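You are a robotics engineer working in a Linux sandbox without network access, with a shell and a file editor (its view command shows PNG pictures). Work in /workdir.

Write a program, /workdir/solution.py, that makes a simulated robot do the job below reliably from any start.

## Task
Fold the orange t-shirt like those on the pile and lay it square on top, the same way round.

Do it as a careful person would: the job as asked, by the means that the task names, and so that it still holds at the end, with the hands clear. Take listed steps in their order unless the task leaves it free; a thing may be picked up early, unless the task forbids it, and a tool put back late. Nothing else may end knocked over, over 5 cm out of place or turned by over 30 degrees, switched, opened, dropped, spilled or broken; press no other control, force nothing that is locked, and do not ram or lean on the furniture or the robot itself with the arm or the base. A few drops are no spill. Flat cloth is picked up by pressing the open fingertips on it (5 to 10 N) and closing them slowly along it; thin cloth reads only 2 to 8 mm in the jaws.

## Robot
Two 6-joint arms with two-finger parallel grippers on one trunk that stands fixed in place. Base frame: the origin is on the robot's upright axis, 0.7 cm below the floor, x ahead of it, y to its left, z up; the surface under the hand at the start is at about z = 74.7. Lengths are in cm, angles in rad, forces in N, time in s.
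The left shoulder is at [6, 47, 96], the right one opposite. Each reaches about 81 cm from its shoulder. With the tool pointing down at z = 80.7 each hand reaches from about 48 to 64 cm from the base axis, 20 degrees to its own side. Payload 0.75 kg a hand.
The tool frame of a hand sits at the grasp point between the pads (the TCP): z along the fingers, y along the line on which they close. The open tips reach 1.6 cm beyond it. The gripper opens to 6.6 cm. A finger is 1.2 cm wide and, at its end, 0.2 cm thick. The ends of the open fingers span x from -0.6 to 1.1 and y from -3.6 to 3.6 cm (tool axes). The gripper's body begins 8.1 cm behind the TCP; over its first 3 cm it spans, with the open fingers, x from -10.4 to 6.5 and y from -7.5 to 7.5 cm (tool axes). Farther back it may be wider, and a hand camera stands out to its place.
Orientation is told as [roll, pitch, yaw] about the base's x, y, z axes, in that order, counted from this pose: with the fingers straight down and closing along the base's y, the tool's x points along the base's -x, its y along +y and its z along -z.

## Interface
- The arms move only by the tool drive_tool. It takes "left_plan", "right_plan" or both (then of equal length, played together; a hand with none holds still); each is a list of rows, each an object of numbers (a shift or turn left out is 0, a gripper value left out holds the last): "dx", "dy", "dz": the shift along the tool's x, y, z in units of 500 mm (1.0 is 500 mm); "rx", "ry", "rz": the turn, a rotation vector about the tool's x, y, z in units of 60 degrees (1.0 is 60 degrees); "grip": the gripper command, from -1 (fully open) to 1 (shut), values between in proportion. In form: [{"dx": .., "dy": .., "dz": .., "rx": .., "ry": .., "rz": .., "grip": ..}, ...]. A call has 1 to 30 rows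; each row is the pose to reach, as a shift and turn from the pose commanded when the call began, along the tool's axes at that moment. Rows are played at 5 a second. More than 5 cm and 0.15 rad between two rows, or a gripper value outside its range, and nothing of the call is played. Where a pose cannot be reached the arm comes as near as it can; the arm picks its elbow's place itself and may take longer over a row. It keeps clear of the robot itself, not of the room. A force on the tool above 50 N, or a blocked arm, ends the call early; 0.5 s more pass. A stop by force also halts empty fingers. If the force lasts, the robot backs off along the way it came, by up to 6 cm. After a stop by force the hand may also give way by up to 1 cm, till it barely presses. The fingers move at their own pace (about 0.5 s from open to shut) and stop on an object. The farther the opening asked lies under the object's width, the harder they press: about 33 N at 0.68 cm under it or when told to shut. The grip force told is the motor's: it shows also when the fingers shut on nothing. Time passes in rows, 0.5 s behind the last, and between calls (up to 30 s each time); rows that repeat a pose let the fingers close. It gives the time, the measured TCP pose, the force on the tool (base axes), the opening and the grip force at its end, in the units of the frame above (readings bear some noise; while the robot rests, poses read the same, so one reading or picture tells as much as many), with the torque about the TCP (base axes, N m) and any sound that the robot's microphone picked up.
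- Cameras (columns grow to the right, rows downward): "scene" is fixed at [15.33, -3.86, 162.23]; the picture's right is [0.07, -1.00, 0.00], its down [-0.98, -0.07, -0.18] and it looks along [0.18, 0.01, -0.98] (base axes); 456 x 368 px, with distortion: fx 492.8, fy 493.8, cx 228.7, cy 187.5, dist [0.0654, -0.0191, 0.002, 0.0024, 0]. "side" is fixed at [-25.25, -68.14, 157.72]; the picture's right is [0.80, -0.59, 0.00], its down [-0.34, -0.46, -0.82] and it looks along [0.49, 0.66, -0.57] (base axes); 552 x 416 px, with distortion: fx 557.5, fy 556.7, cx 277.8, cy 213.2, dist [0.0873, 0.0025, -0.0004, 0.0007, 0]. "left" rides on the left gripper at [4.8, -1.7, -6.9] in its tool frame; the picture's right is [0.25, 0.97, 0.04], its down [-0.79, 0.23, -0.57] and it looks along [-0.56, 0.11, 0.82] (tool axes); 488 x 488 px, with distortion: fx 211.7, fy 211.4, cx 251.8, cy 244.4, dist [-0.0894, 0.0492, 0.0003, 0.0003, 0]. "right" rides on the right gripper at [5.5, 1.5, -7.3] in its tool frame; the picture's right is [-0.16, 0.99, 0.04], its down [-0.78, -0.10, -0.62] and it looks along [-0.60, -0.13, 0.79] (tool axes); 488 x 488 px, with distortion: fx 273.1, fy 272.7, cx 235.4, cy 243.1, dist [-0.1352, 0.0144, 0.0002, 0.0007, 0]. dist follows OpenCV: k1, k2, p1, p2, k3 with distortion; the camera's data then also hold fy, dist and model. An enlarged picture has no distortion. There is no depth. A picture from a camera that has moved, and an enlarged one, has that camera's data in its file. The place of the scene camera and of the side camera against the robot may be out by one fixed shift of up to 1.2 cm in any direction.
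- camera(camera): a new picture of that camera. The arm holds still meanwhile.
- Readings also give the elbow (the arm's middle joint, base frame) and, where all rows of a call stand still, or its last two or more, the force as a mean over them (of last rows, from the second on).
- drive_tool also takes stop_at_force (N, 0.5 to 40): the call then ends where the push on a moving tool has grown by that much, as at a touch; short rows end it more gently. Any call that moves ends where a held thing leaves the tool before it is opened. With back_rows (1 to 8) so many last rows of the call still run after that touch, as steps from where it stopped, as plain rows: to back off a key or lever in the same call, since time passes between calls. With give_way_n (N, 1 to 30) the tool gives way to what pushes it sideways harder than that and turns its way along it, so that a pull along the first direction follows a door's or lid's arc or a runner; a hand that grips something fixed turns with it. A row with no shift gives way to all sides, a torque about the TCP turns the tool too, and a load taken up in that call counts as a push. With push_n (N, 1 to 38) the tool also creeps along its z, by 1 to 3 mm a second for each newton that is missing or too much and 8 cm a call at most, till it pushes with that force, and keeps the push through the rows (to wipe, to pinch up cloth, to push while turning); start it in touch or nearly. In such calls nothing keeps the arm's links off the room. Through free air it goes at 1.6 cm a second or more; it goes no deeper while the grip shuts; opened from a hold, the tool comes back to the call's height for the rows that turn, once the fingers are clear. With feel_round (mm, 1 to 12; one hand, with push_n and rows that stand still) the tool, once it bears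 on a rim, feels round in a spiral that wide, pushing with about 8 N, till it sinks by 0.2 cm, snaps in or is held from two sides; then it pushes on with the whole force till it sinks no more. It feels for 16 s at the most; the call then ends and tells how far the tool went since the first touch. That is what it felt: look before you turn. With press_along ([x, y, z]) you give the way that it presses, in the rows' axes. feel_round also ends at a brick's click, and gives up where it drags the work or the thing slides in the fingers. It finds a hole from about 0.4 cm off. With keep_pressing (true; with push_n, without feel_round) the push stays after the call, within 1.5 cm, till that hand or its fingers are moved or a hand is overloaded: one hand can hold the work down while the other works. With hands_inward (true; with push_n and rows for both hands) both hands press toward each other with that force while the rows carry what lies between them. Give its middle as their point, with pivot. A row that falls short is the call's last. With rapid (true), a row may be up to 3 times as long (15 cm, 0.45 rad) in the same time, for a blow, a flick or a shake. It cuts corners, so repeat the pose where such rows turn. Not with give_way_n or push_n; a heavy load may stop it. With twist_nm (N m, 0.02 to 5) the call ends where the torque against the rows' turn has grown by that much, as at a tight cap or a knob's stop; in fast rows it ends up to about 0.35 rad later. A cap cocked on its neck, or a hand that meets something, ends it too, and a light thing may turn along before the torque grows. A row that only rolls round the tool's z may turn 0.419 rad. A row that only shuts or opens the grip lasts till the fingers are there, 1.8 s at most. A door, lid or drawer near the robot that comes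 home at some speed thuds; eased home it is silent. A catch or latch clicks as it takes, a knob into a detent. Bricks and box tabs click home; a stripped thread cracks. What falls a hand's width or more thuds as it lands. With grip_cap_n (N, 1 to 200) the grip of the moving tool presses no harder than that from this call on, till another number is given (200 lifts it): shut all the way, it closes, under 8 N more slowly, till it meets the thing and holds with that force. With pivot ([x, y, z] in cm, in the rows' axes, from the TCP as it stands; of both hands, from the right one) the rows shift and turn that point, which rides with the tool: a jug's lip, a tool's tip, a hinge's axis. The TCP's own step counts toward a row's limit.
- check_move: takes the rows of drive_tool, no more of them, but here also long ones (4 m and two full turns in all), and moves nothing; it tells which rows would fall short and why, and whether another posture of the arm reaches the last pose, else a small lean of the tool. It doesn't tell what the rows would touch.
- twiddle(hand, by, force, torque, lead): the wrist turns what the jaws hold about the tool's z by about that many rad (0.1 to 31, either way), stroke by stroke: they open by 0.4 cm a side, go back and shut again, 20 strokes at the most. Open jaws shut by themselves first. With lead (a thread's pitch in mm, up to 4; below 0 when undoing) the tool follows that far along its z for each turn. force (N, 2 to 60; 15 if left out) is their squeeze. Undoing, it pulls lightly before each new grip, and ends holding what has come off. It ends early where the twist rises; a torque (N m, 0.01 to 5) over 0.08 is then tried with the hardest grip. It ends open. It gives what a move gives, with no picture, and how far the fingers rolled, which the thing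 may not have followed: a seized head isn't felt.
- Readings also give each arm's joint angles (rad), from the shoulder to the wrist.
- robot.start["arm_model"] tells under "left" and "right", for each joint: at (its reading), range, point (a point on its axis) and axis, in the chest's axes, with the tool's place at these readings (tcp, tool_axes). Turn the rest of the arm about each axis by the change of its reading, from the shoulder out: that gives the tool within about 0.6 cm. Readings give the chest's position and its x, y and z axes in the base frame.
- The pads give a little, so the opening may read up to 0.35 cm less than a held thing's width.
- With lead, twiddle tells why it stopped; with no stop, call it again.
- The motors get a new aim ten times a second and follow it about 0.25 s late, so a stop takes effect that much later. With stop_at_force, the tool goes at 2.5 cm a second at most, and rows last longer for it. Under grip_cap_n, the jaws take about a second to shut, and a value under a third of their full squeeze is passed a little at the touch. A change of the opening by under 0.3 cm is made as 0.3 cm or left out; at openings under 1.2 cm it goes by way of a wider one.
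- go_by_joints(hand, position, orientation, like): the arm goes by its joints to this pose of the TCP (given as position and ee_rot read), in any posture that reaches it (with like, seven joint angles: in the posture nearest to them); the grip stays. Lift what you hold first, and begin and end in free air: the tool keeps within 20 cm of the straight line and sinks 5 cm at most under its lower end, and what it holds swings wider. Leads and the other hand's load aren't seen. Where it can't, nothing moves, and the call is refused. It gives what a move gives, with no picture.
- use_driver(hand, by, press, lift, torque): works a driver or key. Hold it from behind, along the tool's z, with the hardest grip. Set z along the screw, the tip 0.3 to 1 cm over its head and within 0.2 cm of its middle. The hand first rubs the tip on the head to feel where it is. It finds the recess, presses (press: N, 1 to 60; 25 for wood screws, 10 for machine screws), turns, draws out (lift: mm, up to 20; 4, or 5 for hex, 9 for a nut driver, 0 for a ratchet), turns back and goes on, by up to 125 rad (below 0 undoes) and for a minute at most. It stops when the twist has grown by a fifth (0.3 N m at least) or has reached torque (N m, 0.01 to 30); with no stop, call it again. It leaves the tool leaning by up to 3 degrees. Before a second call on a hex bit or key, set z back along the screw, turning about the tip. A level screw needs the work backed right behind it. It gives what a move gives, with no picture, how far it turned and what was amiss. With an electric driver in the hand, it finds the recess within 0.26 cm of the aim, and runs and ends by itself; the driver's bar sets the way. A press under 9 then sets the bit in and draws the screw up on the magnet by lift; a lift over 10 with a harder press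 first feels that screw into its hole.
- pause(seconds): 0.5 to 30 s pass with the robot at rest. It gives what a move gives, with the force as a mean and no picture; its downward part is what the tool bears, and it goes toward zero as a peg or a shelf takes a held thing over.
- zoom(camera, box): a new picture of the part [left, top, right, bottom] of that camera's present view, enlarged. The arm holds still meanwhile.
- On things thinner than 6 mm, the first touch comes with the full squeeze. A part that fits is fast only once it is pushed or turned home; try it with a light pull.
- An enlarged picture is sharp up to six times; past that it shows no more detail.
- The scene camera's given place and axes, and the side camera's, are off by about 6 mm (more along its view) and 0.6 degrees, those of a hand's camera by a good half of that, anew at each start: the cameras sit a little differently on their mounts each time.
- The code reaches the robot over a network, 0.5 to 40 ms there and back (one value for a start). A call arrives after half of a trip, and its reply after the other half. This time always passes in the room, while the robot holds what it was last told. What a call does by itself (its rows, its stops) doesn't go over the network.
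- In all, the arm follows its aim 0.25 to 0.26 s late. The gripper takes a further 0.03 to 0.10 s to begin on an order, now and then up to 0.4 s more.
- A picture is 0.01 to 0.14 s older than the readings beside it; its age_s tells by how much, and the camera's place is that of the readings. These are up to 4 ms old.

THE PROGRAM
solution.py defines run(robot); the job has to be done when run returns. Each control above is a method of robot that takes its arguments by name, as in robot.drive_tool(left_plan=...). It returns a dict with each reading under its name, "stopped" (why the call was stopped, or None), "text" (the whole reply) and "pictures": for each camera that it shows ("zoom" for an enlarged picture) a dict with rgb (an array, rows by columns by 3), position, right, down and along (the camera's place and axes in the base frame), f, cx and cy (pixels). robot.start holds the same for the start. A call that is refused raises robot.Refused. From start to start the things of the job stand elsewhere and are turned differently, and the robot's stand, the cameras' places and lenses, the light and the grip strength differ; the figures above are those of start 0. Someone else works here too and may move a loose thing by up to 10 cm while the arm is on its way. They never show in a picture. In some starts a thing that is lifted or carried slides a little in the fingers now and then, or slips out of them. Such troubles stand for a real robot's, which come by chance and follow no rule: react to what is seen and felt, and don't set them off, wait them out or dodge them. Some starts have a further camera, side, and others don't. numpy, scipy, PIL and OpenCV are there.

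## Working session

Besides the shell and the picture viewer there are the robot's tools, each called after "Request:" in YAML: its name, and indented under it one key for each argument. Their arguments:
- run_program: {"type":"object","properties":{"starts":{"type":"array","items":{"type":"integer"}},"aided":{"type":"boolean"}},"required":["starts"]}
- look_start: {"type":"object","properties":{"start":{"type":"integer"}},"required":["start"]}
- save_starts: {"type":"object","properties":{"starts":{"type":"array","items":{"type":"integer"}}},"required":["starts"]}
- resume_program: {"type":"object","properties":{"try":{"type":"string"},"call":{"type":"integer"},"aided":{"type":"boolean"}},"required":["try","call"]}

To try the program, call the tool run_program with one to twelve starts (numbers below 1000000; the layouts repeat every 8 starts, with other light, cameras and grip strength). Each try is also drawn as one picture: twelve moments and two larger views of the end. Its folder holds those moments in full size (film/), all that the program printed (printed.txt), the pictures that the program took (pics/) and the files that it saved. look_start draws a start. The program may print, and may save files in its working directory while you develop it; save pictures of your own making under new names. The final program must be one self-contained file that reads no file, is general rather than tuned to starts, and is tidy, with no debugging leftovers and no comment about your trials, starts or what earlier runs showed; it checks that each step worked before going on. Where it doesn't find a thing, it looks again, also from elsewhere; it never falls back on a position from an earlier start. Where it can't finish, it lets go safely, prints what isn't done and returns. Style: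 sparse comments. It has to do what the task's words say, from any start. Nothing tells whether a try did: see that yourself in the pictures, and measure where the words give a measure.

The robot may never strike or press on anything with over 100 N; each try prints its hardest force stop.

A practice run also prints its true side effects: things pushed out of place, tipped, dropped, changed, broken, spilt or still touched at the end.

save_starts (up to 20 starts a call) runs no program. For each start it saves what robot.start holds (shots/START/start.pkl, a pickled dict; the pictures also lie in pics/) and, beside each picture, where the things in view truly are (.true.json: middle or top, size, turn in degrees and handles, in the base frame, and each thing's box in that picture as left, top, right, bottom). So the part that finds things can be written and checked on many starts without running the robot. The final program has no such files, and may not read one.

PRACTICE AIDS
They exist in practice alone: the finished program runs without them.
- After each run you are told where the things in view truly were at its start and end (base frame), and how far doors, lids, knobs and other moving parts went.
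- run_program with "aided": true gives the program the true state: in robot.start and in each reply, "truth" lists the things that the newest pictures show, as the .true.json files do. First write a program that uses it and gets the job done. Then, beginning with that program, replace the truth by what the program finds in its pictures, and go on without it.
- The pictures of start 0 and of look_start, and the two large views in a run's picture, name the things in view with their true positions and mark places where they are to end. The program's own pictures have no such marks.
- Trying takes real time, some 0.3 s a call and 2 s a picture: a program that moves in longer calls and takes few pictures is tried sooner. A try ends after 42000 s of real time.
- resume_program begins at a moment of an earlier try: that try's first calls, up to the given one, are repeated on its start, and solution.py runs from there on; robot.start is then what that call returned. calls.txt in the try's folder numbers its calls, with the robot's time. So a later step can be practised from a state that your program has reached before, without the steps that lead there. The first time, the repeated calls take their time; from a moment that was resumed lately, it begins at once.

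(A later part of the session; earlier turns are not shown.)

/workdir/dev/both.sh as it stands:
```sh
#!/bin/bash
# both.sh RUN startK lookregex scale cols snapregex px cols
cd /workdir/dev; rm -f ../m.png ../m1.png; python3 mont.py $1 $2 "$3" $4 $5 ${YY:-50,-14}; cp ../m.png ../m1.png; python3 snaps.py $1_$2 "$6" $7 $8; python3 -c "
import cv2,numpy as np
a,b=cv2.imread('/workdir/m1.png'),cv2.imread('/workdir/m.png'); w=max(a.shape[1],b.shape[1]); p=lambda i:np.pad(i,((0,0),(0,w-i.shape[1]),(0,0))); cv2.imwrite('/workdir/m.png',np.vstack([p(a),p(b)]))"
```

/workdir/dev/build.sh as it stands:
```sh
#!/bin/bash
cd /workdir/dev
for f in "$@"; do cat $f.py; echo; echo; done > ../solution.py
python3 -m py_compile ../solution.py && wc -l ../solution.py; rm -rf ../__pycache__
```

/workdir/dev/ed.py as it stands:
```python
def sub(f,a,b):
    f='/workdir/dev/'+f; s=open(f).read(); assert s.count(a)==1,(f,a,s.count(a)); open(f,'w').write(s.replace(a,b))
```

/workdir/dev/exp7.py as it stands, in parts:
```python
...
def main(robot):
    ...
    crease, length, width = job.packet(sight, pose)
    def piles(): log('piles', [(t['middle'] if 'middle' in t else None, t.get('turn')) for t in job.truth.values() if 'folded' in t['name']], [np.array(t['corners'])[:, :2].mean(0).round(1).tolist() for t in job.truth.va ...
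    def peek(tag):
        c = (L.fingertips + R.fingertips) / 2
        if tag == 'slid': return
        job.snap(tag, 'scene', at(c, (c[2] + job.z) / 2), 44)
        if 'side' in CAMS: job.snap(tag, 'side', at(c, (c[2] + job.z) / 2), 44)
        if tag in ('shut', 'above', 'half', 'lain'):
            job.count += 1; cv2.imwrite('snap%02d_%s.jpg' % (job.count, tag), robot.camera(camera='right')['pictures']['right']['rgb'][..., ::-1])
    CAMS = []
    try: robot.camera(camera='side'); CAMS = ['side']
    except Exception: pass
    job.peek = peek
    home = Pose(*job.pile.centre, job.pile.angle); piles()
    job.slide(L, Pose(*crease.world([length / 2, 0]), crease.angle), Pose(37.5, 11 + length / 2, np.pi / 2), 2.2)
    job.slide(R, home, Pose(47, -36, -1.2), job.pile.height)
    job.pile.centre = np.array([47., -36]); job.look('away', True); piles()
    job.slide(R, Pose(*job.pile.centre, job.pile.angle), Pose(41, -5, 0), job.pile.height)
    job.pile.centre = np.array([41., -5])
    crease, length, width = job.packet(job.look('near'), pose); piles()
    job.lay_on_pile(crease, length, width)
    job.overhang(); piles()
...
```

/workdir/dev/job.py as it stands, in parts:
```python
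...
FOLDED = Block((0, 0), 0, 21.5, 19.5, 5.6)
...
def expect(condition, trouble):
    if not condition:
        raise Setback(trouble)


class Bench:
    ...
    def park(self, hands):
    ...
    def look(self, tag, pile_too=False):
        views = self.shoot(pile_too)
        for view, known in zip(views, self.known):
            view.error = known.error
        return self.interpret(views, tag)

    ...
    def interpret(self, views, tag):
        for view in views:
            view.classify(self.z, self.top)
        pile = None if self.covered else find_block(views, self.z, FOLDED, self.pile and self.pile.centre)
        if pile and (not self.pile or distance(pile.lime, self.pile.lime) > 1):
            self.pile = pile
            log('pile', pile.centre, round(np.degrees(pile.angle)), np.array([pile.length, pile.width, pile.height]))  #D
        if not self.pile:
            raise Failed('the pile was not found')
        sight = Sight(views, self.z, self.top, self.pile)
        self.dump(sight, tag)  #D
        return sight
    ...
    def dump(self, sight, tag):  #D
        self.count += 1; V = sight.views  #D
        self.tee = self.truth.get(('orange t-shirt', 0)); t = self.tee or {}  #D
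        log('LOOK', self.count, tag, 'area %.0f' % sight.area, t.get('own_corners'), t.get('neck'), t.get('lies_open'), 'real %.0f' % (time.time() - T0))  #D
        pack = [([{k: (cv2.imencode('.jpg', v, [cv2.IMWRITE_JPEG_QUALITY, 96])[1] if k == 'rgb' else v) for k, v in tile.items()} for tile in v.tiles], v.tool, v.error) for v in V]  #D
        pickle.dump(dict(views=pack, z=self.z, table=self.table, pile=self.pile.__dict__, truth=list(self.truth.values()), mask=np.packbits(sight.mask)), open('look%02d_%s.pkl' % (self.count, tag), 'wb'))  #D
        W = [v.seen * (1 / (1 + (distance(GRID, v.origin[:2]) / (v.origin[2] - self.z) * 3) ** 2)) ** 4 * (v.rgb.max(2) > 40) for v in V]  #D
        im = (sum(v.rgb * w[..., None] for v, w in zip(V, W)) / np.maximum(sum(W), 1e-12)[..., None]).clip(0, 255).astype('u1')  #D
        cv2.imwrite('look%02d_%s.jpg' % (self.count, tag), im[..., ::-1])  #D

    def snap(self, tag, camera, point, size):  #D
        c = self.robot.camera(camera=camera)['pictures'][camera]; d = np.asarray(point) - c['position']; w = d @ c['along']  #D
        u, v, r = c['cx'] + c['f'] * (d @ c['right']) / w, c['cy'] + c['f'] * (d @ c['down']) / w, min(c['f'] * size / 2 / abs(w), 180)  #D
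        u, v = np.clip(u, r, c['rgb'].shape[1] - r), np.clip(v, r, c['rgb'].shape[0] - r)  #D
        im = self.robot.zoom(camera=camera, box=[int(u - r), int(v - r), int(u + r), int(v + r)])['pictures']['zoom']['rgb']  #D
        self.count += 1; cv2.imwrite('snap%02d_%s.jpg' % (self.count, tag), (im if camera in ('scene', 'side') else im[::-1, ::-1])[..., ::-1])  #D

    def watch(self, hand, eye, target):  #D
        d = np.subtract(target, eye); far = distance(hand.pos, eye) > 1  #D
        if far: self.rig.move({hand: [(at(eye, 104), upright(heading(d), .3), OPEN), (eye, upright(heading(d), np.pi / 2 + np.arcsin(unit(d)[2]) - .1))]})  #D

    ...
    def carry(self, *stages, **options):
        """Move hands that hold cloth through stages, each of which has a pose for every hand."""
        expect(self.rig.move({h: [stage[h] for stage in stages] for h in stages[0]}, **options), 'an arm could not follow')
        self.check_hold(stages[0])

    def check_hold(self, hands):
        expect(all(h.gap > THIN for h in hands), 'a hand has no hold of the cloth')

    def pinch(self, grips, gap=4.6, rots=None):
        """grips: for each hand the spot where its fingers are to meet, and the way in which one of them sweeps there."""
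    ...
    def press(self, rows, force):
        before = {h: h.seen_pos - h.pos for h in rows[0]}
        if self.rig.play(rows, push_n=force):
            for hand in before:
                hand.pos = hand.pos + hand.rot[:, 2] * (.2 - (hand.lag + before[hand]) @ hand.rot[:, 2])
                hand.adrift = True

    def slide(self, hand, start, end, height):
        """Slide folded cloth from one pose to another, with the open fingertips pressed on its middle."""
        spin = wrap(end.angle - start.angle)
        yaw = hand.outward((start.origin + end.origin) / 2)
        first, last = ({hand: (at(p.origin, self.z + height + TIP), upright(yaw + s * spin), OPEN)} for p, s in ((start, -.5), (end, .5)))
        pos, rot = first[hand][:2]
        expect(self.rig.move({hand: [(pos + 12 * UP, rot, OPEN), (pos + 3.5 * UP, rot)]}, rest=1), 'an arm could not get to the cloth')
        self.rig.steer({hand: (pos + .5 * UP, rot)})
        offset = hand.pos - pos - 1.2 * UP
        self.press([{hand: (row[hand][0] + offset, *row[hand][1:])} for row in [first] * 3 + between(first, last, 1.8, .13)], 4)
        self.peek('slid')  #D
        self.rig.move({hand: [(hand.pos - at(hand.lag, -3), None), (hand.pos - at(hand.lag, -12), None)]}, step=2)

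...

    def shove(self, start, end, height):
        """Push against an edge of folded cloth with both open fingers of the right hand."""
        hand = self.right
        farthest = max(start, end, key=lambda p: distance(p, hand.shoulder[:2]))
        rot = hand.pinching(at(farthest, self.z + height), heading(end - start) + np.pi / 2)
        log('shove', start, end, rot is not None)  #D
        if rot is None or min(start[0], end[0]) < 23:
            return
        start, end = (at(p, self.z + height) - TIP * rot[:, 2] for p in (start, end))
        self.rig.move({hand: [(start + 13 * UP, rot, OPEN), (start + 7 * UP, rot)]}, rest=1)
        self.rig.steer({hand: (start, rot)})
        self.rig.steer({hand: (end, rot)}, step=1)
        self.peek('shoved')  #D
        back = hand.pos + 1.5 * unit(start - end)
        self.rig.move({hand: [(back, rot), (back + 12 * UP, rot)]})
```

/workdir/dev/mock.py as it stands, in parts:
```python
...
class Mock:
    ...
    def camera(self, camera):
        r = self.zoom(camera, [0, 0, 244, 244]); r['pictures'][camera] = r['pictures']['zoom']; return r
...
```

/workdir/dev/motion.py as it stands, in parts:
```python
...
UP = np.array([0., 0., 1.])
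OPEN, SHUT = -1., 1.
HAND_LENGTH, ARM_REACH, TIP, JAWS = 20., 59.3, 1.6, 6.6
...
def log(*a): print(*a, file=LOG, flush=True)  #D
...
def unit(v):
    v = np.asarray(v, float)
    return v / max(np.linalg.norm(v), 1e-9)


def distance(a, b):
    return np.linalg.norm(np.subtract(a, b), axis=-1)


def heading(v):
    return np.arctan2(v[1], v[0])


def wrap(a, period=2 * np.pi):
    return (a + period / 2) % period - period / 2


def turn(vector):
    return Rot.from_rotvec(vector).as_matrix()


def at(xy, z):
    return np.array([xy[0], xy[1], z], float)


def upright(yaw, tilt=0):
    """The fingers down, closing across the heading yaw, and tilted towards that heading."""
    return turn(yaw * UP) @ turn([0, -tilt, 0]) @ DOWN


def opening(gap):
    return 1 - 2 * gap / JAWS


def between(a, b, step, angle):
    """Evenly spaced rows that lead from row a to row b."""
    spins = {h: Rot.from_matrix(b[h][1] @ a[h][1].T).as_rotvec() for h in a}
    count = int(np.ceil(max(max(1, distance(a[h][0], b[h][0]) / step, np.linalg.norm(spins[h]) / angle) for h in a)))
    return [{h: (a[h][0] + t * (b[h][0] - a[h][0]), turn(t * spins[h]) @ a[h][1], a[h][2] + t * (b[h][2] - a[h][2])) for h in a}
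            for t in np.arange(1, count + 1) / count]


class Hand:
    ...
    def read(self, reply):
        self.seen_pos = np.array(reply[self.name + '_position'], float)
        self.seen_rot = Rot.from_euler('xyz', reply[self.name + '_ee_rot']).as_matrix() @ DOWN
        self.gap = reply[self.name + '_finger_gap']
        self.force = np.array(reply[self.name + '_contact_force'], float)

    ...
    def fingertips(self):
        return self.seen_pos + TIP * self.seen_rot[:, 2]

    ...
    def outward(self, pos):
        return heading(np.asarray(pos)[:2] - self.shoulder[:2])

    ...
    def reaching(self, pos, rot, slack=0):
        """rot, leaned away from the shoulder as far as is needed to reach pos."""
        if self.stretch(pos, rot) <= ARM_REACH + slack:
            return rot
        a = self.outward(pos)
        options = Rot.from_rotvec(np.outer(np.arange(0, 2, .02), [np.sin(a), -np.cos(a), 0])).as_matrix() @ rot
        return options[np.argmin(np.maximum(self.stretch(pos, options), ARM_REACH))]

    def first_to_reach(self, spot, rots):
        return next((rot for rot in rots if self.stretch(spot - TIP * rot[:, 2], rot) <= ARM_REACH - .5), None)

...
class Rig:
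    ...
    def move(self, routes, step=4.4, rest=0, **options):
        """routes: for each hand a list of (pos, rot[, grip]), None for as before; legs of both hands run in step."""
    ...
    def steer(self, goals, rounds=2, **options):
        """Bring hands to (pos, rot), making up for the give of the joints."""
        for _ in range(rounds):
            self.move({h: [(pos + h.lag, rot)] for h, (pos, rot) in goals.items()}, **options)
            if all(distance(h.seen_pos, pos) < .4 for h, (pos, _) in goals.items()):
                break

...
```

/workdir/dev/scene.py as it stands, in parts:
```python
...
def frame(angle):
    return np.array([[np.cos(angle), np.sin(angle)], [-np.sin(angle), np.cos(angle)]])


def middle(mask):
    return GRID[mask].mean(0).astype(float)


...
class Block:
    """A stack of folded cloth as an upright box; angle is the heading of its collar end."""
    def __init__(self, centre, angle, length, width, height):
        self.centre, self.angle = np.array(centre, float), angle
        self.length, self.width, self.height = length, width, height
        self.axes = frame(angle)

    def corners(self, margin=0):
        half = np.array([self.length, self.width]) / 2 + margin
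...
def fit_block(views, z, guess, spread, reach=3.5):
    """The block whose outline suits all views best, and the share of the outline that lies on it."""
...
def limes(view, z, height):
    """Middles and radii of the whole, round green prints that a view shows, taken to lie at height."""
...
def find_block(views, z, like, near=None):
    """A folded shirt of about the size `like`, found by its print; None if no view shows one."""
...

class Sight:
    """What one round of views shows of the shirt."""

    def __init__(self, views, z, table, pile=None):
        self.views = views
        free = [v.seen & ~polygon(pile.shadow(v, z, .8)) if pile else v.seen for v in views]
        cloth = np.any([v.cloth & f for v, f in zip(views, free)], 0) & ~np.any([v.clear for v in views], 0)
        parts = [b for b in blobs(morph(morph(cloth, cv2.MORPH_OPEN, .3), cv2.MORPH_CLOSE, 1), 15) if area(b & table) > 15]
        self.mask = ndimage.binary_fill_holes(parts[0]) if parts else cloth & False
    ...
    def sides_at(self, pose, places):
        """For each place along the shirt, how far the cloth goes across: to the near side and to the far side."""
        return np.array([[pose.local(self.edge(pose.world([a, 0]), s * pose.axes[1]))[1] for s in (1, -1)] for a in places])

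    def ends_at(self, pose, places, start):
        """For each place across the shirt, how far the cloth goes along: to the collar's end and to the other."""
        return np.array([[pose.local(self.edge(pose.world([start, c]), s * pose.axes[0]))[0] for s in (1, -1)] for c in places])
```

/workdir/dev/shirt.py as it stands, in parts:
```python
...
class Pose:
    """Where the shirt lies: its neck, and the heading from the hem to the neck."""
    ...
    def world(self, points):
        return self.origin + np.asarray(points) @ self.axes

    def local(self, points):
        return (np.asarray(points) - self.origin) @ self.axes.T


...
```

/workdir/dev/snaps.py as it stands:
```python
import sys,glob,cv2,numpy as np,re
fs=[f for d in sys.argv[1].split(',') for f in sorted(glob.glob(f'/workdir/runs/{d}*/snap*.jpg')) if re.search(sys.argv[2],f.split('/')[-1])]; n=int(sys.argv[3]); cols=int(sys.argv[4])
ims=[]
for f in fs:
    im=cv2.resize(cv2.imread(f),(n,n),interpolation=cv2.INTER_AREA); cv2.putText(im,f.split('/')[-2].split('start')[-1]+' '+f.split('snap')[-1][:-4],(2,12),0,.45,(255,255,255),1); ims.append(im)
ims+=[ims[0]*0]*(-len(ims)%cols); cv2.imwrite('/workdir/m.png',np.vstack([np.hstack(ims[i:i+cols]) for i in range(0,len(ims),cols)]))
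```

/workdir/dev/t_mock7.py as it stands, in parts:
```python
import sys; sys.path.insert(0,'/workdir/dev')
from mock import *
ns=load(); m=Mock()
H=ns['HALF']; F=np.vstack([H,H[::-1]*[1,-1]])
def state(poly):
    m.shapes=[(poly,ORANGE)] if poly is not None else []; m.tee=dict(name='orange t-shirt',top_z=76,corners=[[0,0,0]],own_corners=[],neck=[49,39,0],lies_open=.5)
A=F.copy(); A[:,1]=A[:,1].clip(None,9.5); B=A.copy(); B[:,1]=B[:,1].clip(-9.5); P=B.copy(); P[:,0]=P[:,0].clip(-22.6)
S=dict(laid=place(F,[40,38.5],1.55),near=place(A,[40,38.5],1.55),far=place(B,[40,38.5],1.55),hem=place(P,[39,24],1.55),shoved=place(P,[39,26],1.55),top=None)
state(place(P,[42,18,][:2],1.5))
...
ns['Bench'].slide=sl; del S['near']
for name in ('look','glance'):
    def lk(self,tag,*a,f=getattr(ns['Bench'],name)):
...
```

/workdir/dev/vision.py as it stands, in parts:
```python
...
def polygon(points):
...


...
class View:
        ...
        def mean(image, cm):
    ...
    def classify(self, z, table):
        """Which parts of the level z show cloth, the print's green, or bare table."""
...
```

View /workdir/m.png

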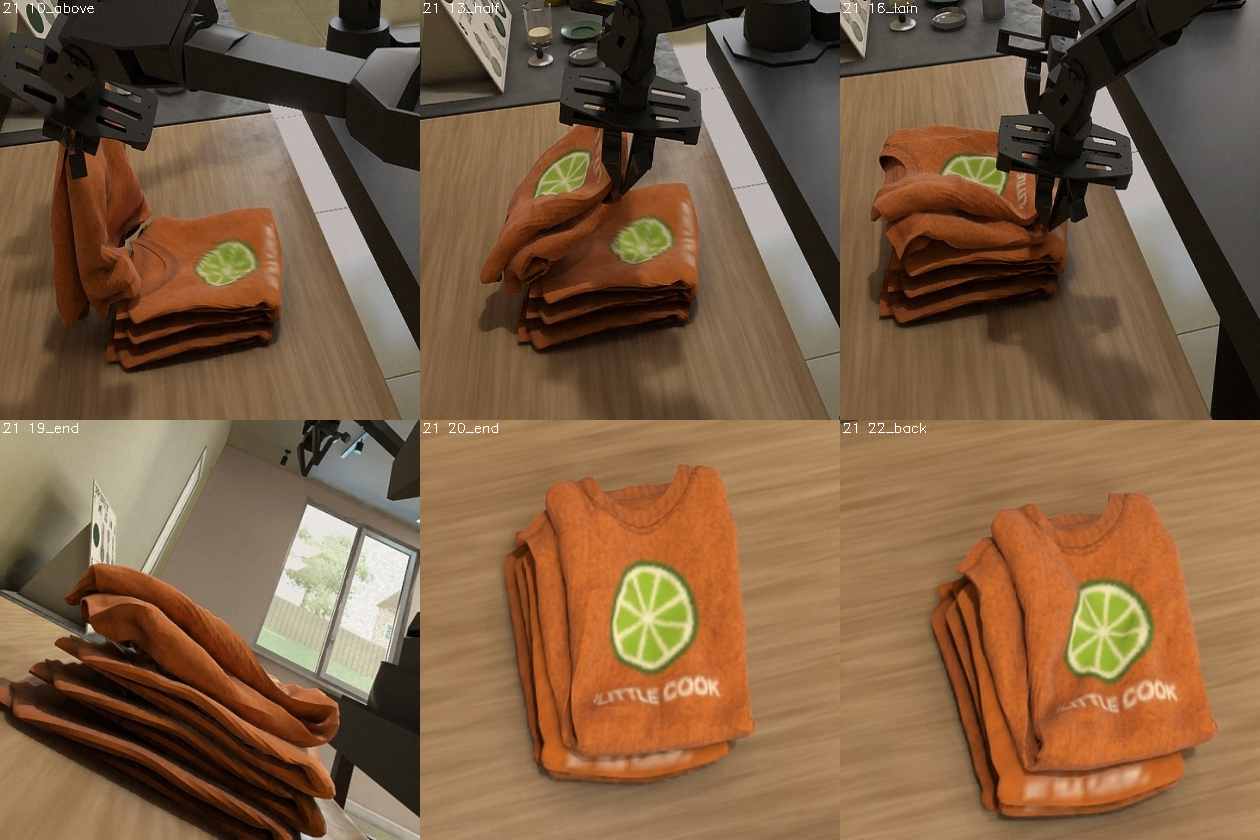

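```bash
cd /workdir/dev; cp stack.py old/stack_v2.py; cp job.py old/job_v2.py; cat > stack.py <<'E'
PILE_GYRATION = 7.7


class Stacker(Folder):
    """Bringing the pile to where both hands reach it, laying the folded shirt on it and pushing it back."""

    def packet(self, sight, pose):
        """Pose of the middle of the folded shirt's crease, the shirt's length, and its width at the crease."""
        pose = Pose(*middle(sight.mask), pose.angle)
        places = np.arange(-7, 8)
        for _ in range(2):
            sides, ends = sight.sides_at(pose, places), sight.ends_at(pose, places, 0)
            skew = (np.polyfit(places, sides.mean(1), 1)[0] - np.polyfit(places, ends[:, 1], 1)[0]) / 2
            pose = Pose(*pose.world([0, sides.mean()]), pose.angle + skew)
        length, widths = np.percentile(ends[:, 0], 80) - ends[:, 1].mean(), sides[:, 0] - sides[:, 1]
        log('packet', pose.origin, np.degrees(pose.angle), 'size %.1f %.1f' % (length, widths.mean()), 'fill %.2f' % (sight.area / length / widths.mean()), ends.T[:, ::2].round(1).tolist(), sides.T[:, ::2].round(1).tolist(), self.tee and (self.tee['corners'], self.tee['top_z'] - self.z))  #D
        expect(abs(length - 1 - self.pile.length) < 3 and abs(widths.mean() - self.pile.width) < 2.8
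               and .85 < sight.area / length / widths.mean() < 1.06, 'the shirt is not folded to size')
        return Pose(*pose.world([ends[:, 1].mean(), sides[:4].mean()]), pose.angle), length, widths[:4].mean()

    def push_course(self, goal):
        """Poses of the pile on an arc towards the goal, and the pose, in the pile's frame, of the fingers that drive it so."""
        pile = self.pile
        shift = distance(goal.origin, pile.centre)
        spin = np.clip(wrap(goal.angle - pile.angle), -.09 * shift, .09 * shift)
        course, length = heading(goal.origin - pile.centre) - spin / 2, shift / np.sinc(spin / 2 / np.pi)
        way, across = frame(course - pile.angle)
        lines = np.outer(np.array([-2.9, 2.9]) - PILE_GYRATION ** 2 * spin / length, across)
        depths = (np.array([pile.length, pile.width]) / 2 + np.sign(way) * lines) / np.maximum(abs(way), 1e-6)
        contacts = lines - np.outer(depths.min(1), way)
        poses = [Pose(*pile.centre + t * length * np.sinc(t * spin / 2 / np.pi) * frame(course + t * spin / 2)[0], pile.angle + t * spin)
                 for t in np.linspace(0, 1, int(length / 1.5) + 2)]
        return poses, Pose(*contacts.mean(0), heading(contacts[1] - contacts[0]) - np.pi / 2)

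    def push_pile(self, goal):
        """Push low against the pile's side with the open fingers, as far as one hand can."""
        poses, fingers = self.push_course(goal)
        routes = {}
        for hand in self.hands:
            route = routes[hand] = []
            flip = abs(wrap(poses[len(poses) // 2].angle + fingers.angle - hand.outward(self.pile.centre))) > 1.9
            for pose, gap in [(poses[0], 3.2), *((pose, 0) for pose in poses)]:
                spot, yaw = at(pose.world(fingers.world([-gap, 0])), self.z + 1.4), pose.angle + fingers.angle
                rot = hand.first_to_reach(spot, (upright(yaw, tilt) @ turn(flip * np.pi * UP) for tilt in np.arange(.4 if self.covered else .1, .9, .02)))
                if rot is None or spot[0] < 24:
                    break
                route.append((spot - TIP * rot[:, 2], rot))
        hand = max(self.hands, key=lambda h: len(routes[h]))
        log('push', self.pile.centre, round(np.degrees(self.pile.angle)), 'to', goal.origin, round(np.degrees(goal.angle)), 'fingers', fingers.origin, round(np.degrees(fingers.angle)), len(poses), [len(r) - 1 for r in routes.values()])  #D
        if len(routes[hand]) < 3:
            return False
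        (start, rot), *route = routes[hand]
        self.rig.move({hand: [(at(start, self.z + 26), upright(hand.outward(start)), OPEN), (start + 13 * UP, rot), (start + 3 * UP, rot)]}, rest=1)
        self.rig.steer({hand: (start, rot)})
        self.rig.move({hand: [(pos + hand.lag * UP, rot) for pos, rot in route]})
        self.rig.steer({hand: route[-1]})
        self.peek('pushed')  #D
        back = hand.pos - hand.lag * [1, 1, 0] - at(2.5 * frame(poses[len(route) - 1].angle + fingers.angle)[0], -1)
        self.rig.move({hand: [(back, None), (back + 15 * UP, None)]})
        self.pile = self.pile.moved(poses[len(route) - 1])
        return True

    def shift_pile(self, goal):
        for _ in range(6):
            if distance(goal.origin, self.pile.centre) < 2 or not self.push_pile(goal):
                break
            self.look('pushed', self.pile.centre[1] < -20)
        return distance(goal.origin, self.pile.centre) < 4 and abs(wrap(goal.angle - self.pile.angle)) < .4

    def holding(self, xy, height, facing, lean, span, tilts=(.4, .4)):
        """Poses of both hands with their fingertips on either side of xy, tilted so that their bodies keep apart."""
        goals, across = {}, at(frame(facing)[1], 0)
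        for hand, tilt in zip(self.hands, tilts):
            tips = at(xy, self.z + height) + hand.side * span / 2 * across
            rot = hand.reaching(tips + TIP * UP, turn(-lean * across) @ upright(facing - hand.side * np.pi / 2, tilt))
            goals[hand] = tips - TIP * rot[:, 2], rot
        return goals

    def lay_on_pile(self, pose):
        """The shirt hangs from both ends of its crease; drawn back over the pile, it comes to lie face up."""
        crease, length, width = self.packet(self.look('ready'), pose)
        pile, facing, span, drop = self.pile, crease.angle - np.pi, max(width - 6, 12.4), length - 2.3
        self.rig.move({self.left: [((44, 24, self.z + 26), upright(-1.7))]})
        self.pinch({h: (crease.world([3, -h.side * span / 2]), crease.axes[0]) for h in self.hands}, 6,
                   {h: rot for h, (_, rot) in self.holding(crease.origin, 0, facing, -.22, span, (.34, .52)).items()})
        tips = crease.local([h.fingertips[:2] for h in self.hands])[:, 1]
        span, aside = np.ptp(tips), -tips.mean()
        log('span', span, 'aside', aside)  #D

        def over(place, height, lean):
            return self.holding(pile.centre + [place, aside] @ pile.axes, pile.height + height, pile.angle, lean, span)
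        high, edge, first = pile.height + drop + 6, pile.length / 2, [*crease.world([2, 0]), facing + .3]
        self.carry(self.holding(crease.world([8, 0]), 15, facing, -.1, span, (.34, .52)), self.holding(first, high, first[2], 0, span), step=2.5)
        self.peek('lifted')  #D
        path = np.linspace(first, [*pile.centre + (edge + 5.5) * pile.axes[0], pile.angle], 5)[1:]
        self.carry(*(self.holding(p, high, p[2], 0, span) for p in path), step=2.5)
        self.rig.steer(over(edge + 5.5, drop - 2.5, 0), step=2, rest=1)
        self.check_hold(self.hands)
        self.peek('above')  #D
        self.covered = True
        self.rig.steer(over(edge - 7, drop - 2.7, .2), 1, step=1.5)
        self.rig.steer(over(edge - 15, drop - 8, .25), 1, step=1.5)
        self.peek('half')  #D
        self.rig.steer(over(.4 - drop / 2, 2.5, .25), step=1.5)
        self.peek('lain')  #D
        self.rig.move({h: [(None, None, opening(4)), (h.pos - 4 * h.rot[:, 2] - at(pile.axes[0], 0), None)] for h in self.hands}, step=1)
        self.rig.move({h: [(h.pos + 10 * UP, None)] for h in self.hands})

    def overhang(self):
        """How far cloth juts out over the pile: for each of two places on the left, the right, the collar's end and the crease."""
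        pile = self.pile
        views = self.look('top').views
        level = self.z + pile.height + .8
        for view in views:
            view.classify(level, self.top)
        sight, pose = Sight(views, level, polygon(pile.corners())), Pose(*pile.centre, pile.angle)
        over = np.concatenate([abs(sight.sides_at(pose, (5, -6))).T - pile.width / 2, abs(sight.ends_at(pose, (5, -5), 0)).T - pile.length / 2])
        log('overhang', over.round(1).tolist(), 'lime', [pose.local(p).round(1).tolist() for v in views for p, r in limes(v, level, 2.5)])  #D
        return over
E
python3 - <<'E'
from ed import sub
s=open('job.py').read(); s=s[:s.index("\n    def shove(")]; open('job.py','w').write(s)
sub('job.py',"""        pile = None if self.covered else find_block(views, self.z, FOLDED, self.pile and self.pile.centre)
        if pile and (not self.pile or distance(pile.lime, self.pile.lime) > 1):
""","""        pile = follow_block(views, self.z, self.pile) if self.covered else find_block(views, self.z, FOLDED, self.pile and self.pile.centre)
        if pile and (not self.pile or self.pile.lime is None or pile.lime is None or distance(pile.lime, self.pile.lime) > 1):
""")
sub('job.py',"""        pack = [(""","""        slabs = sorted((t for t in self.truth.values() if 'folded' in t['name']), key=lambda t: -t['top_z']); log(' slabs', [t['centre'][:2] for t in slabs])  #D
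        if self.covered and slabs and t: P = Pose(*slabs[0]['centre'][:2], self.pile.angle); log(' true', P.local(np.array(t['corners'])[:, :2]).round(1).tolist(), 'pile', P.local(np.array(slabs[0]['corners'])[:, :2]).round(1).tolist(), 'neck', P.local(t['neck'][:2]), 'thick %.1f' % (t['top_z'] - slabs[0]['top_z']))  #D
        pack = [(""")
sub('scene.py',"""        self.axes = frame(angle)

    def corners""","""        self.axes, self.lime = frame(angle), None

    def moved(self, pose):
        return Block(pose.origin, pose.angle, self.length, self.width, self.height)

    def corners""")
sub('scene.py',"""class Sight:""","""def follow_block(views, z, pile):
    \"\"\"Where the pile stands with the shirt on it, given about where it should.\"\"\"
    inside = np.any([v.cloth for v in views], 0) & ~np.any([v.clear for v in views], 0) & polygon(pile.corners(10))
    guesses = [Block(centre, pile.angle + spin, pile.length, pile.width, pile.height + 2.5)
               for centre in (pile.centre, middle(inside | polygon(pile.corners(-9)))) for spin in (0, -.4, .4)]
    block = max((fit_block(views, z, guess, [5, 5, .5, .5, .5, .7]) for guess in guesses), key=lambda fit: fit[1])[0]
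    return pile.moved(Pose(*block.centre, block.angle))


class Sight:""")
s=open('exp7.py').read(); s=s[:s.index("    def piles")]+'''    def peek(tag):
        c = (L.fingertips + R.fingertips) / 2
        if tag == 'slid': return
        if tag == 'pushed': c = at(job.pile.centre, job.z + 10)
        job.snap(tag, 'scene', at(c, (c[2] + job.z) / 2), 44)
        if 'side' in CAMS: job.snap(tag, 'side', at(c, (c[2] + job.z) / 2), 44)
    CAMS = []
    try: robot.camera(camera='side'); CAMS = ['side']
    except Exception: pass
    job.peek = peek
    home = Pose(47, -42, -1.3)
    job.slide(L, Pose(*crease.world([length / 2, 0]), crease.angle), Pose(37.5, 12 + length / 2, np.pi / 2), 2.2)
    log(job.shift_pile(Pose(41, -6, 0)))
    job.lay_on_pile(pose)
    job.overhang()
    job.watch(L, (48, 30, 88), at(job.pile.centre, job.z + 12)); job.snap('end', 'left', at(job.pile.centre, job.z + 6), 30); job.park([L]); job.snap('end', 'scene', at(job.pile.centre, job.z + 6), 34)
    log(job.shift_pile(home)); job.park([R])
    job.snap('back', 'scene', at(job.pile.centre, job.z + 6), 34)
'''; open('exp7.py','w').write(s)
sub('t_mock7.py',"for name in (","""def pp(self,goal,f=ns['Stacker'].push_pile):
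    r=f(self,goal); m.pile=(self.pile.centre*1.,self.pile.angle); return r
ns['Stacker'].push_pile=pp
for name in (""")
E
./build.sh motion vision scene shirt job unfold fold stack shim exp7; python3 t_mock7.py; grep -v '^  [lr] ' /tmp/mock/log.txt | cut -c1-200
```

```text
1287 ../solution.py
+ PILE_STATIONS * pile_too:
                              ~~~~~~~~~~~~~~^~~~~~~~~~
TypeError: can't multiply sequence by non-int of type 'numpy.bool'

start keys ['stopped', 'text', 'clock', 'left_position', 'left_ee_rot', 'left_contact_force', 'left_torque', 'left_finger_gap', 'left_finger_force', 'left_joint angles', 'left_elbow', 'right_position'
clock 0
pile [ 48. -36.] 23 [21.47 19.27  5.62]
LOOK 1 survey area 400 [] [49, 39, 0] 0.5 real 2
 slabs []
packet [41.17  6.09] 85.91297510202719 size 22.3 19.1 fill 0.94 [[10.1, 11.8, 11.5, 10.9, 10.8, 11.4, 11.9, 9.9], [-10.6, -10.7, -10.7, -10.6, -10.6, -10.7, -10.6, -10.6]] [[9.5, 9.5, 9.5, 9.5, 9.6, 9
push [ 48. -36.] 23 to [41 -6] 0 fingers [-0.49 -9.64] 90 22 [-1, 22]
Traceback (most recent call last):
  File "solution.py", line 1247, in run
    try: main(Shim(robot))
         ~~~~^^^^^^^^^^^^^
  File "solution.py", line 1280, in main
    log(job.shift_pile(Pose(41, -6, 0)))
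        ~~~~~~~~~~~~~~^^^^^^^^^^^^^^^^^
  File "solution.py", line 1181, in shift_pile
    self.look('pushed', self.pile.centre[1] < -20)
    ~~~~~~~~~^^^^^^^^^^^^^^^^^^^^^^^^^^^^^^^^^^^^^
  File "/workdir/dev/t_mock7.py", line 21, in lk
    return f(self,tag,*a)
  File "solution.py", line 763, in look
    views = self.shoot(pile_too)
  File "solution.py", line 726, in shoot
    for station in STATIONS + PILE_STATIONS * pile_too:
                              ~~~~~~~~~~~~~~^~~~~~~~~~
TypeError: can't multiply sequence by non-int of type 'numpy.bool'

real 3.119763135910034
```

```bash
cd /workdir/dev; sed -i 's/PILE_STATIONS \* pile_too/PILE_STATIONS * int(pile_too)/' job.py; ./build.sh motion vision scene shirt job unfold fold stack shim exp7; python3 t_mock7.py; grep -v '^  [lr] \|slabs' /tmp/mock/log.txt | cut -c1-200
```

```text
1287 ../solution.py
start keys ['stopped', 'text', 'clock', 'left_position', 'left_ee_rot', 'left_contact_force', 'left_torque', 'left_finger_gap', 'left_finger_force', 'left_joint angles', 'left_elbow', 'right_position'
clock 0
pile [ 48. -36.] 23 [21.47 19.27  5.62]
LOOK 1 survey area 400 [] [49, 39, 0] 0.5 real 2
packet [41.17  6.09] 85.91297510202719 size 22.3 19.1 fill 0.94 [[10.1, 11.8, 11.5, 10.9, 10.8, 11.4, 11.9, 9.9], [-10.6, -10.7, -10.7, -10.6, -10.6, -10.7, -10.6, -10.6]] [[9.5, 9.5, 9.5, 9.5, 9.6, 9
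push [ 48. -36.] 23 to [41 -6] 0 fingers [-0.49 -9.64] 90 22 [-1, 22]
pile [41.05 -6.  ] 0 [21.51 19.37  5.51]
LOOK 4 pushed area 401 [] [49, 39, 0] 0.5 real 5
True
LOOK 5 ready area 401 [] [49, 39, 0] 0.5 real 7
packet [37.46 22.49] 89.92367966794295 size 22.3 19.1 fill 0.94 [[10.0, 11.9, 11.4, 10.8, 10.8, 11.4, 11.8, 10.1], [-10.6, -10.6, -10.6, -10.6, -10.6, -10.7, -10.7, -10.7]] [[9.4, 9.6, 9.6, 9.6, 9.6, 
pinch left [43.95 14.84] 90 [ -12.  -18. -176.]
pinch right [30.93 14.86] 90 [ 14. -29.  -7.]
span 13.804227376539423 aside -0.05757843578965982
pile [41.03 -5.99] 0 [21.51 19.37  5.51]
LOOK 14 top area 0 [] [49, 39, 0] 0.5 real 11
overhang [[-0.4, -0.3], [-0.5, -0.6], [-0.3, -0.3], [0.2, 0.2]] lime [[-4.5, 0.1], [-4.2, 1.8], [-4.3, -0.9]]
push [41.03 -5.99] 0 to [ 47 -42] -74 fingers [-6.96  9.27] -84 28 [9, -1]
pile [ 47.73 -15.35] -22 [21.51 19.37  5.51]
LOOK 19 pushed area 0 [] [49, 39, 0] 0.5 real 14
push [ 47.73 -15.35] -22 to [ 47 -42] -74 fingers [-6.97  9.27] -84 20 [1, -1]
False
real 14.608053207397461
```

```bash
cd /workdir/dev; python3 - <<'E'
from ed import sub
sub('exp7.py',"    log(job.shift_pile(home))","    job.push_pile(Pose(41, -22, 0)); job.look('pushed', True)\n    log(job.shift_pile(home))")
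E
./build.sh motion vision scene shirt job unfold fold stack shim exp7; python3 t_mock7.py; grep  '^push\|^True\|^False\|Error' /tmp/mock/log.txt | cut -c1-200
```

```text
1288 ../solution.py
push [ 48. -36.] 23 to [41 -6] 0 fingers [-0.49 -9.64] 90 22 [-1, 22]
True
push [41.03 -5.99] 0 to [ 41 -22] 0 fingers [0.02 9.69] -90 12 [12, -1]
push [ 40.95 -21.99] 0 to [ 47 -42] -74 fingers [-6.66  9.07] -81 16 [3, 16]
True
```

Request:
resume_program:
  try: "022_start21"
  call: 334
  aided: true

```text
start 21: the program ran to its end; ended at 387 s after 65 calls; force stops 0; side effects: class tee is still touched; picture: runs/026_start21/film.png
truly, at the start (base frame, cm): orange t-shirt middle [46.9, 9.9, 76.9], its own corners (two of the hem, then the upper outer ends) [[41.6, 13.6, 74.0], [47.7, 13.1, 75.9], [52.3, 3.9, 73.9], [41.3, 17.0, 73.9]], the middle of its top edge [58.8, 10.7, 74.0], 20% lying open; folded orange t-shirt middle [53.8, -19.8, 78.7]; folded orange t-shirt middle [53.7, -20.4, 76.7]; folded orange t-shirt middle [54.3, -19.7, 74.8]
truly, at the end (base frame, cm): orange t-shirt middle [63.7, -13.2, 95.9], its own corners (two of the hem, then the upper outer ends) [[65.4, -8.4, 84.4], [61.5, -17.1, 84.1], [65.7, -8.6, 93.9], [62.1, -18.4, 91.6]], the middle of its top edge [67.8, -11.7, 84.9], 11% lying open; folded orange t-shirt middle [53.9, -20.0, 78.7]; folded orange t-shirt middle [53.7, -20.4, 76.7]; folded orange t-shirt middle [54.3, -19.7, 74.8]
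^^^^^^^^^^^^^^^^^^^^^^^^^^^^^^^^^^^^
  File "solution.py", line 691, in expect
    raise Setback(trouble)
<run_path>.Setback: an arm could not follow
```

```bash
cd /workdir/dev; grep -v '^  [lr] \|^start\|^LOOK\|^\[' ../runs/026*/log.txt | cut -c1-230; awk '/^pinch left/,/LOOK/' ../runs/026*/log.txt | grep -o 'gap [0-9.]*' | tr -d 'gap\n' | cut -c1-170; YY=50,-60 ./both.sh 026 start21 'pushed|top' .5 5 . 230 6
```

```text
clock 335.1
pile [ 53.7 -20. ] -2 [21.84 19.71  5.57]
 slabs [[53.9, -20.0], [53.7, -20.4]]
packet [42.75  7.07] 86.48081720255863 size 23.1 18.8 fill 0.97 [[10.9, 12.1, 12.1, 11.0, 11.2, 11.3, 11.4, 11.1], [-11.2, -11.3, -11.4, -11.4, -11.5, -11.6, -11.7, -11.9]] [[9.3, 9.4, 9.5, 9.4, 9.6, 9.5, 9.4, 9.2], [-9.0, -8.8, -
push [ 53.7 -20. ] -2 to [41 -6] 0 fingers [ 8.18 -8.53] -244 14 [-1, -1]
False
 slabs [[53.9, -20.0], [53.7, -20.4]]
packet [37.64 22.6 ] 90.25108412230341 size 23.7 19.0 fill 0.96 [[10.9, 11.9, 12.4, 11.1, 11.1, 11.6, 11.9, 11.7], [-11.4, -11.6, -11.6, -11.6, -11.7, -11.9, -12.1, -12.2]] [[9.4, 9.4, 9.6, 9.6, 9.6, 9.6, 9.4, 9.2], [-8.8, -8.9, -
pinch left [43.61 13.87] 90 [ -12.  -17. -176.]
pinch right [31.21 13.81] 90 [ 14. -29.  -7.]
span 11.695477426382318 aside 0.23025553048511327
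  ! None ['left hand out of reach, approached as far as the arm can: row 19 (row 19: joint 2 at its end (1 is at the shoulder); short by 0.9 cm and 0.017 rad)']
Traceback (most recent call last):
  File "solution.py", line 1247, in run
    try: main(Shim(robot))
         ~~~~^^^^^^^^^^^^^
  File "solution.py", line 1281, in main
    job.lay_on_pile(pose)
    ~~~~~~~~~~~~~~~^^^^^^
  File "solution.py", line 1210, in lay_on_pile
    self.carry(*(self.holding(p, high, p[2], 0, span) for p in path), step=2.5)
    ~~~~~~~~~~^^^^^^^^^^^^^^^^^^^^^^^^^^^^^^^^^^^^^^^^^^^^^^^^^^^^^^^^^^^^^^^^^
  File "solution.py", line 835, in carry
    expect(self.rig.move({h: [stage[h] for stage in stages] for h in stages[0]}, **options), 'an arm could not follow')
    ~~~~~~^^^^^^^^^^^^^^^^^^^^^^^^^^^^^^^^^^^^^^^^^^^^^^^^^^^^^^^^^^^^^^^^^^^^^^^^^^^^^^^^^^^^^^^^^^^^^^^^^^^^^^^^^^^^^
  File "solution.py", line 691, in expect
    raise Setback(trouble)
<run_path>.Setback: an arm could not follow

real 296.4418225288391
 5.96 6.01 5.96 6.03 5.96 6.01 0.70 0.70 0.62 0.66 0.57 0.64Traceback (most recent call last):
  File "/workdir/dev/mont.py", line 18, in <module>
    n=max(map(len,rows)); cv2.imwrite('/workdir/m.png',np.vstack([np.hstack(r+[r[0]*0]*(n-len(r))) for r in rows]))
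ValueError: max() iterable argument is empty
cp: cannot stat '../m.png': No such file or directory
[ WARN:0@0.007] global loadsave.cpp:275 findDecoder imread_('/workdir/m1.png'): can't open/read file: check file path/integrity
Traceback (most recent call last):
  File "<string>", line 3, in <module>
    a,b=cv2.imread('/workdir/m1.png'),cv2.imread('/workdir/m.png'); w=max(a.shape[1],b.shape[1]); p=lambda i:np.pad(i,((0,0),(0,w-i.shape[1]),(0,0))); cv2.imwrite('/workdir/m.png',np.vstack([p(a),p(b)]))
                                                                          ^^^^^^^
AttributeError: 'NoneType' object has no attribute 'shape'
```

View /workdir/m.png

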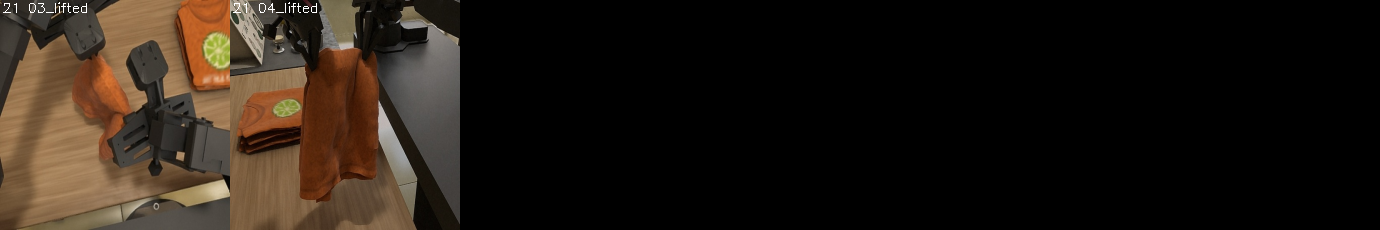

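```bash
cd /workdir/dev; python3 - <<'E'
from ed import sub
sub('exp7.py',"    log(job.shift_pile(Pose(41, -6, 0)))","    job.fetch_pile(Pose(41, -6, 0))")
sub('stack.py',"    def shift_pile(self, goal):\n        for _ in range(6):\n            if distance(goal.origin, self.pile.centre) < 2 ","""    def fetch_pile(self, goal):
        pile = self.pile
        beyond = Pose(*goal.origin + 2.3 * unit(goal.origin - pile.centre), goal.angle + .1 * wrap(goal.angle - pile.angle))
        self.slide(self.right, Pose(*pile.centre, pile.angle), beyond, pile.height)
        self.pile = pile.moved(goal)

    def shift_pile(self, goal):
        for _ in range(4):
            if distance(goal.origin, self.pile.centre) < 1.3 """)
sub('job.py',"""        self.press([{hand: (row[hand][0] + offset, *row[hand][1:])} for row in [first] * 3 + between(first, last, 1.8, .13)], 4)
""","""        rows = [row[hand] for row in [first] * 3 + between(first, last, 1.8, .1)]
        self.press([{hand: (pos + offset, hand.reaching(pos + offset, rot, .3), OPEN)} for pos, rot, _ in rows], 4)
""")
sub('t_mock7.py',"m=Mock()","m=Mock(); m.pile=np.array([53.7,-20]),-.03")
E
./build.sh motion vision scene shirt job unfold fold stack shim exp7; python3 t_mock7.py; grep  '^push\|^True\|^False\|Error' /tmp/mock/log.txt | cut -c1-200
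```

```text
1295 ../solution.py
push [39.43 -4.3 ] 0 to [ 41 -22] 0 fingers [-0.83  9.63] -90 13 [13, -1]
push [ 40.94 -21.99] 0 to [ 47 -42] -74 fingers [-6.62  9.03] -82 16 [3, 16]
True
```

Request:
resume_program:
  try: "022_start21"
  call: 334
  aided: true

```text
start 21: the program ran to its end; ended at 486 s after 194 calls; force stops 0; side effects: tee pile was pushed out of place; tee pile was pushed out of place; tee pile was pushed out of place; picture: runs/027_start21/film.png
truly, at the start (base frame, cm): orange t-shirt middle [46.9, 9.9, 76.9], its own corners (two of the hem, then the upper outer ends) [[41.6, 13.6, 74.0], [47.7, 13.1, 75.9], [52.3, 3.9, 73.9], [41.3, 17.0, 73.9]], the middle of its top edge [58.8, 10.7, 74.0], 20% lying open; folded orange t-shirt middle [53.8, -19.8, 78.7]; folded orange t-shirt middle [53.7, -20.4, 76.7]; folded orange t-shirt middle [54.3, -19.7, 74.8]
truly, at the end (base frame, cm): orange t-shirt middle [47.3, -40.3, 80.6], its own corners (two of the hem, then the upper outer ends) [[56.8, -48.3, 81.0], [46.5, -52.1, 80.6], [52.5, -41.9, 81.3], [42.4, -45.5, 80.3]], the middle of its top edge [52.3, -51.1, 80.3], 25% lying open; folded orange t-shirt middle [48.3, -40.5, 78.2]; folded orange t-shirt middle [47.7, -41.1, 76.4]; folded orange t-shirt middle [48.4, -41.7, 74.6]
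```

```bash
cd /workdir/dev; grep -v '^  [lr] \|^start\|^LOOK\|^\[\|^packet' ../runs/027*/log.txt | cut -c1-230; awk '/^pinch left/,/LOOK/' ../runs/027*/log.txt | grep -o 'gap [0-9.]*' | tr -d 'gap\n' | cut -c1-170; YY=50,-60 ./both.sh 027 start21 'pushed|top' .5 5 . 230 6
```

```text
clock 335.1
pile [ 53.76 -20.  ] -2 [21.97 19.83  5.29]
 slabs [[53.9, -20.0], [53.7, -20.4]]
pile [42.1  -6.89] -2 [21.59 20.24  4.76]
 slabs [[41.8, -6.7], [42.1, -7.5]]
pinch left [43.59 13.79] 90 [ -12.  -17. -176.]
pinch right [31.19 13.79] 90 [ 14. -29.  -7.]
span 11.94318274877659 aside 0.24106780031884734
pile [42.32 -7.64] 6 [21.59 20.24  4.76]
 slabs [[41.7, -6.7], [42.1, -7.5]]
 true [[-10.7, 8.2], [-11.5, -8.8], [9.6, -10.7], [10.5, 8.0]] pile [[-8.1, 10.2], [-10.2, -8.4], [7.7, -10.5], [12.9, 7.0]] neck [11.26 -0.95] thick 3.5
overhang [[0.5, -1.2], [0.1, 0.5], [0.9, 2.1], [1.2, 1.0]] lime [[-1.4, -0.4], [-1.5, -0.6], [-1.4, -0.1], [-1.3, -0.2]]
push [42.32 -7.64] 6 to [ 41 -22] 0 fingers [ 1.87 10.12] -90 11 [11, -1]
pile [ 41.25 -19.23] -7 [21.59 20.24  4.76]
 slabs [[41.0, -19.0], [41.3, -19.8], [42.2, -19.5]]
 true [[-11.0, -9.6], [10.9, -9.5], [9.5, 9.3], [-11.7, 6.9]] pile [[-9.2, -9.3], [9.1, -9.4], [11.8, 8.6], [-9.2, 9.1]] neck [11.34  0.43] thick 3.4
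push [ 41.25 -19.23] -7 to [ 47 -42] -74 fingers [-7.66  8.77] -67 18 [5, 18]
pile [ 47.83 -41.45] -67 [21.59 20.24  4.76]
 slabs [[48.3, -40.5], [47.7, -41.1], [48.4, -41.7]]
 true [[-11.1, -9.5], [10.2, -10.2], [10.1, 8.4], [-9.8, 8.2]] pile [[-10.0, -8.9], [8.4, -10.1], [12.3, 8.0], [-8.1, 9.7]] neck [11.32 -0.55] thick 3.5
True
real 682.3338277339935
 5.96 6.01 5.96 6.03 5.96 6.01 0.68 0.73 0.59 0.66 0.57 0.64 0.59 0.64 0.57 0.64 0.57 0.64 0.57 0.64 0.57 0.64 0.59 0.64 3.98 4.03 3.98 4.03 6.60 6.60 6.60 6.60 6.60 6.60
```

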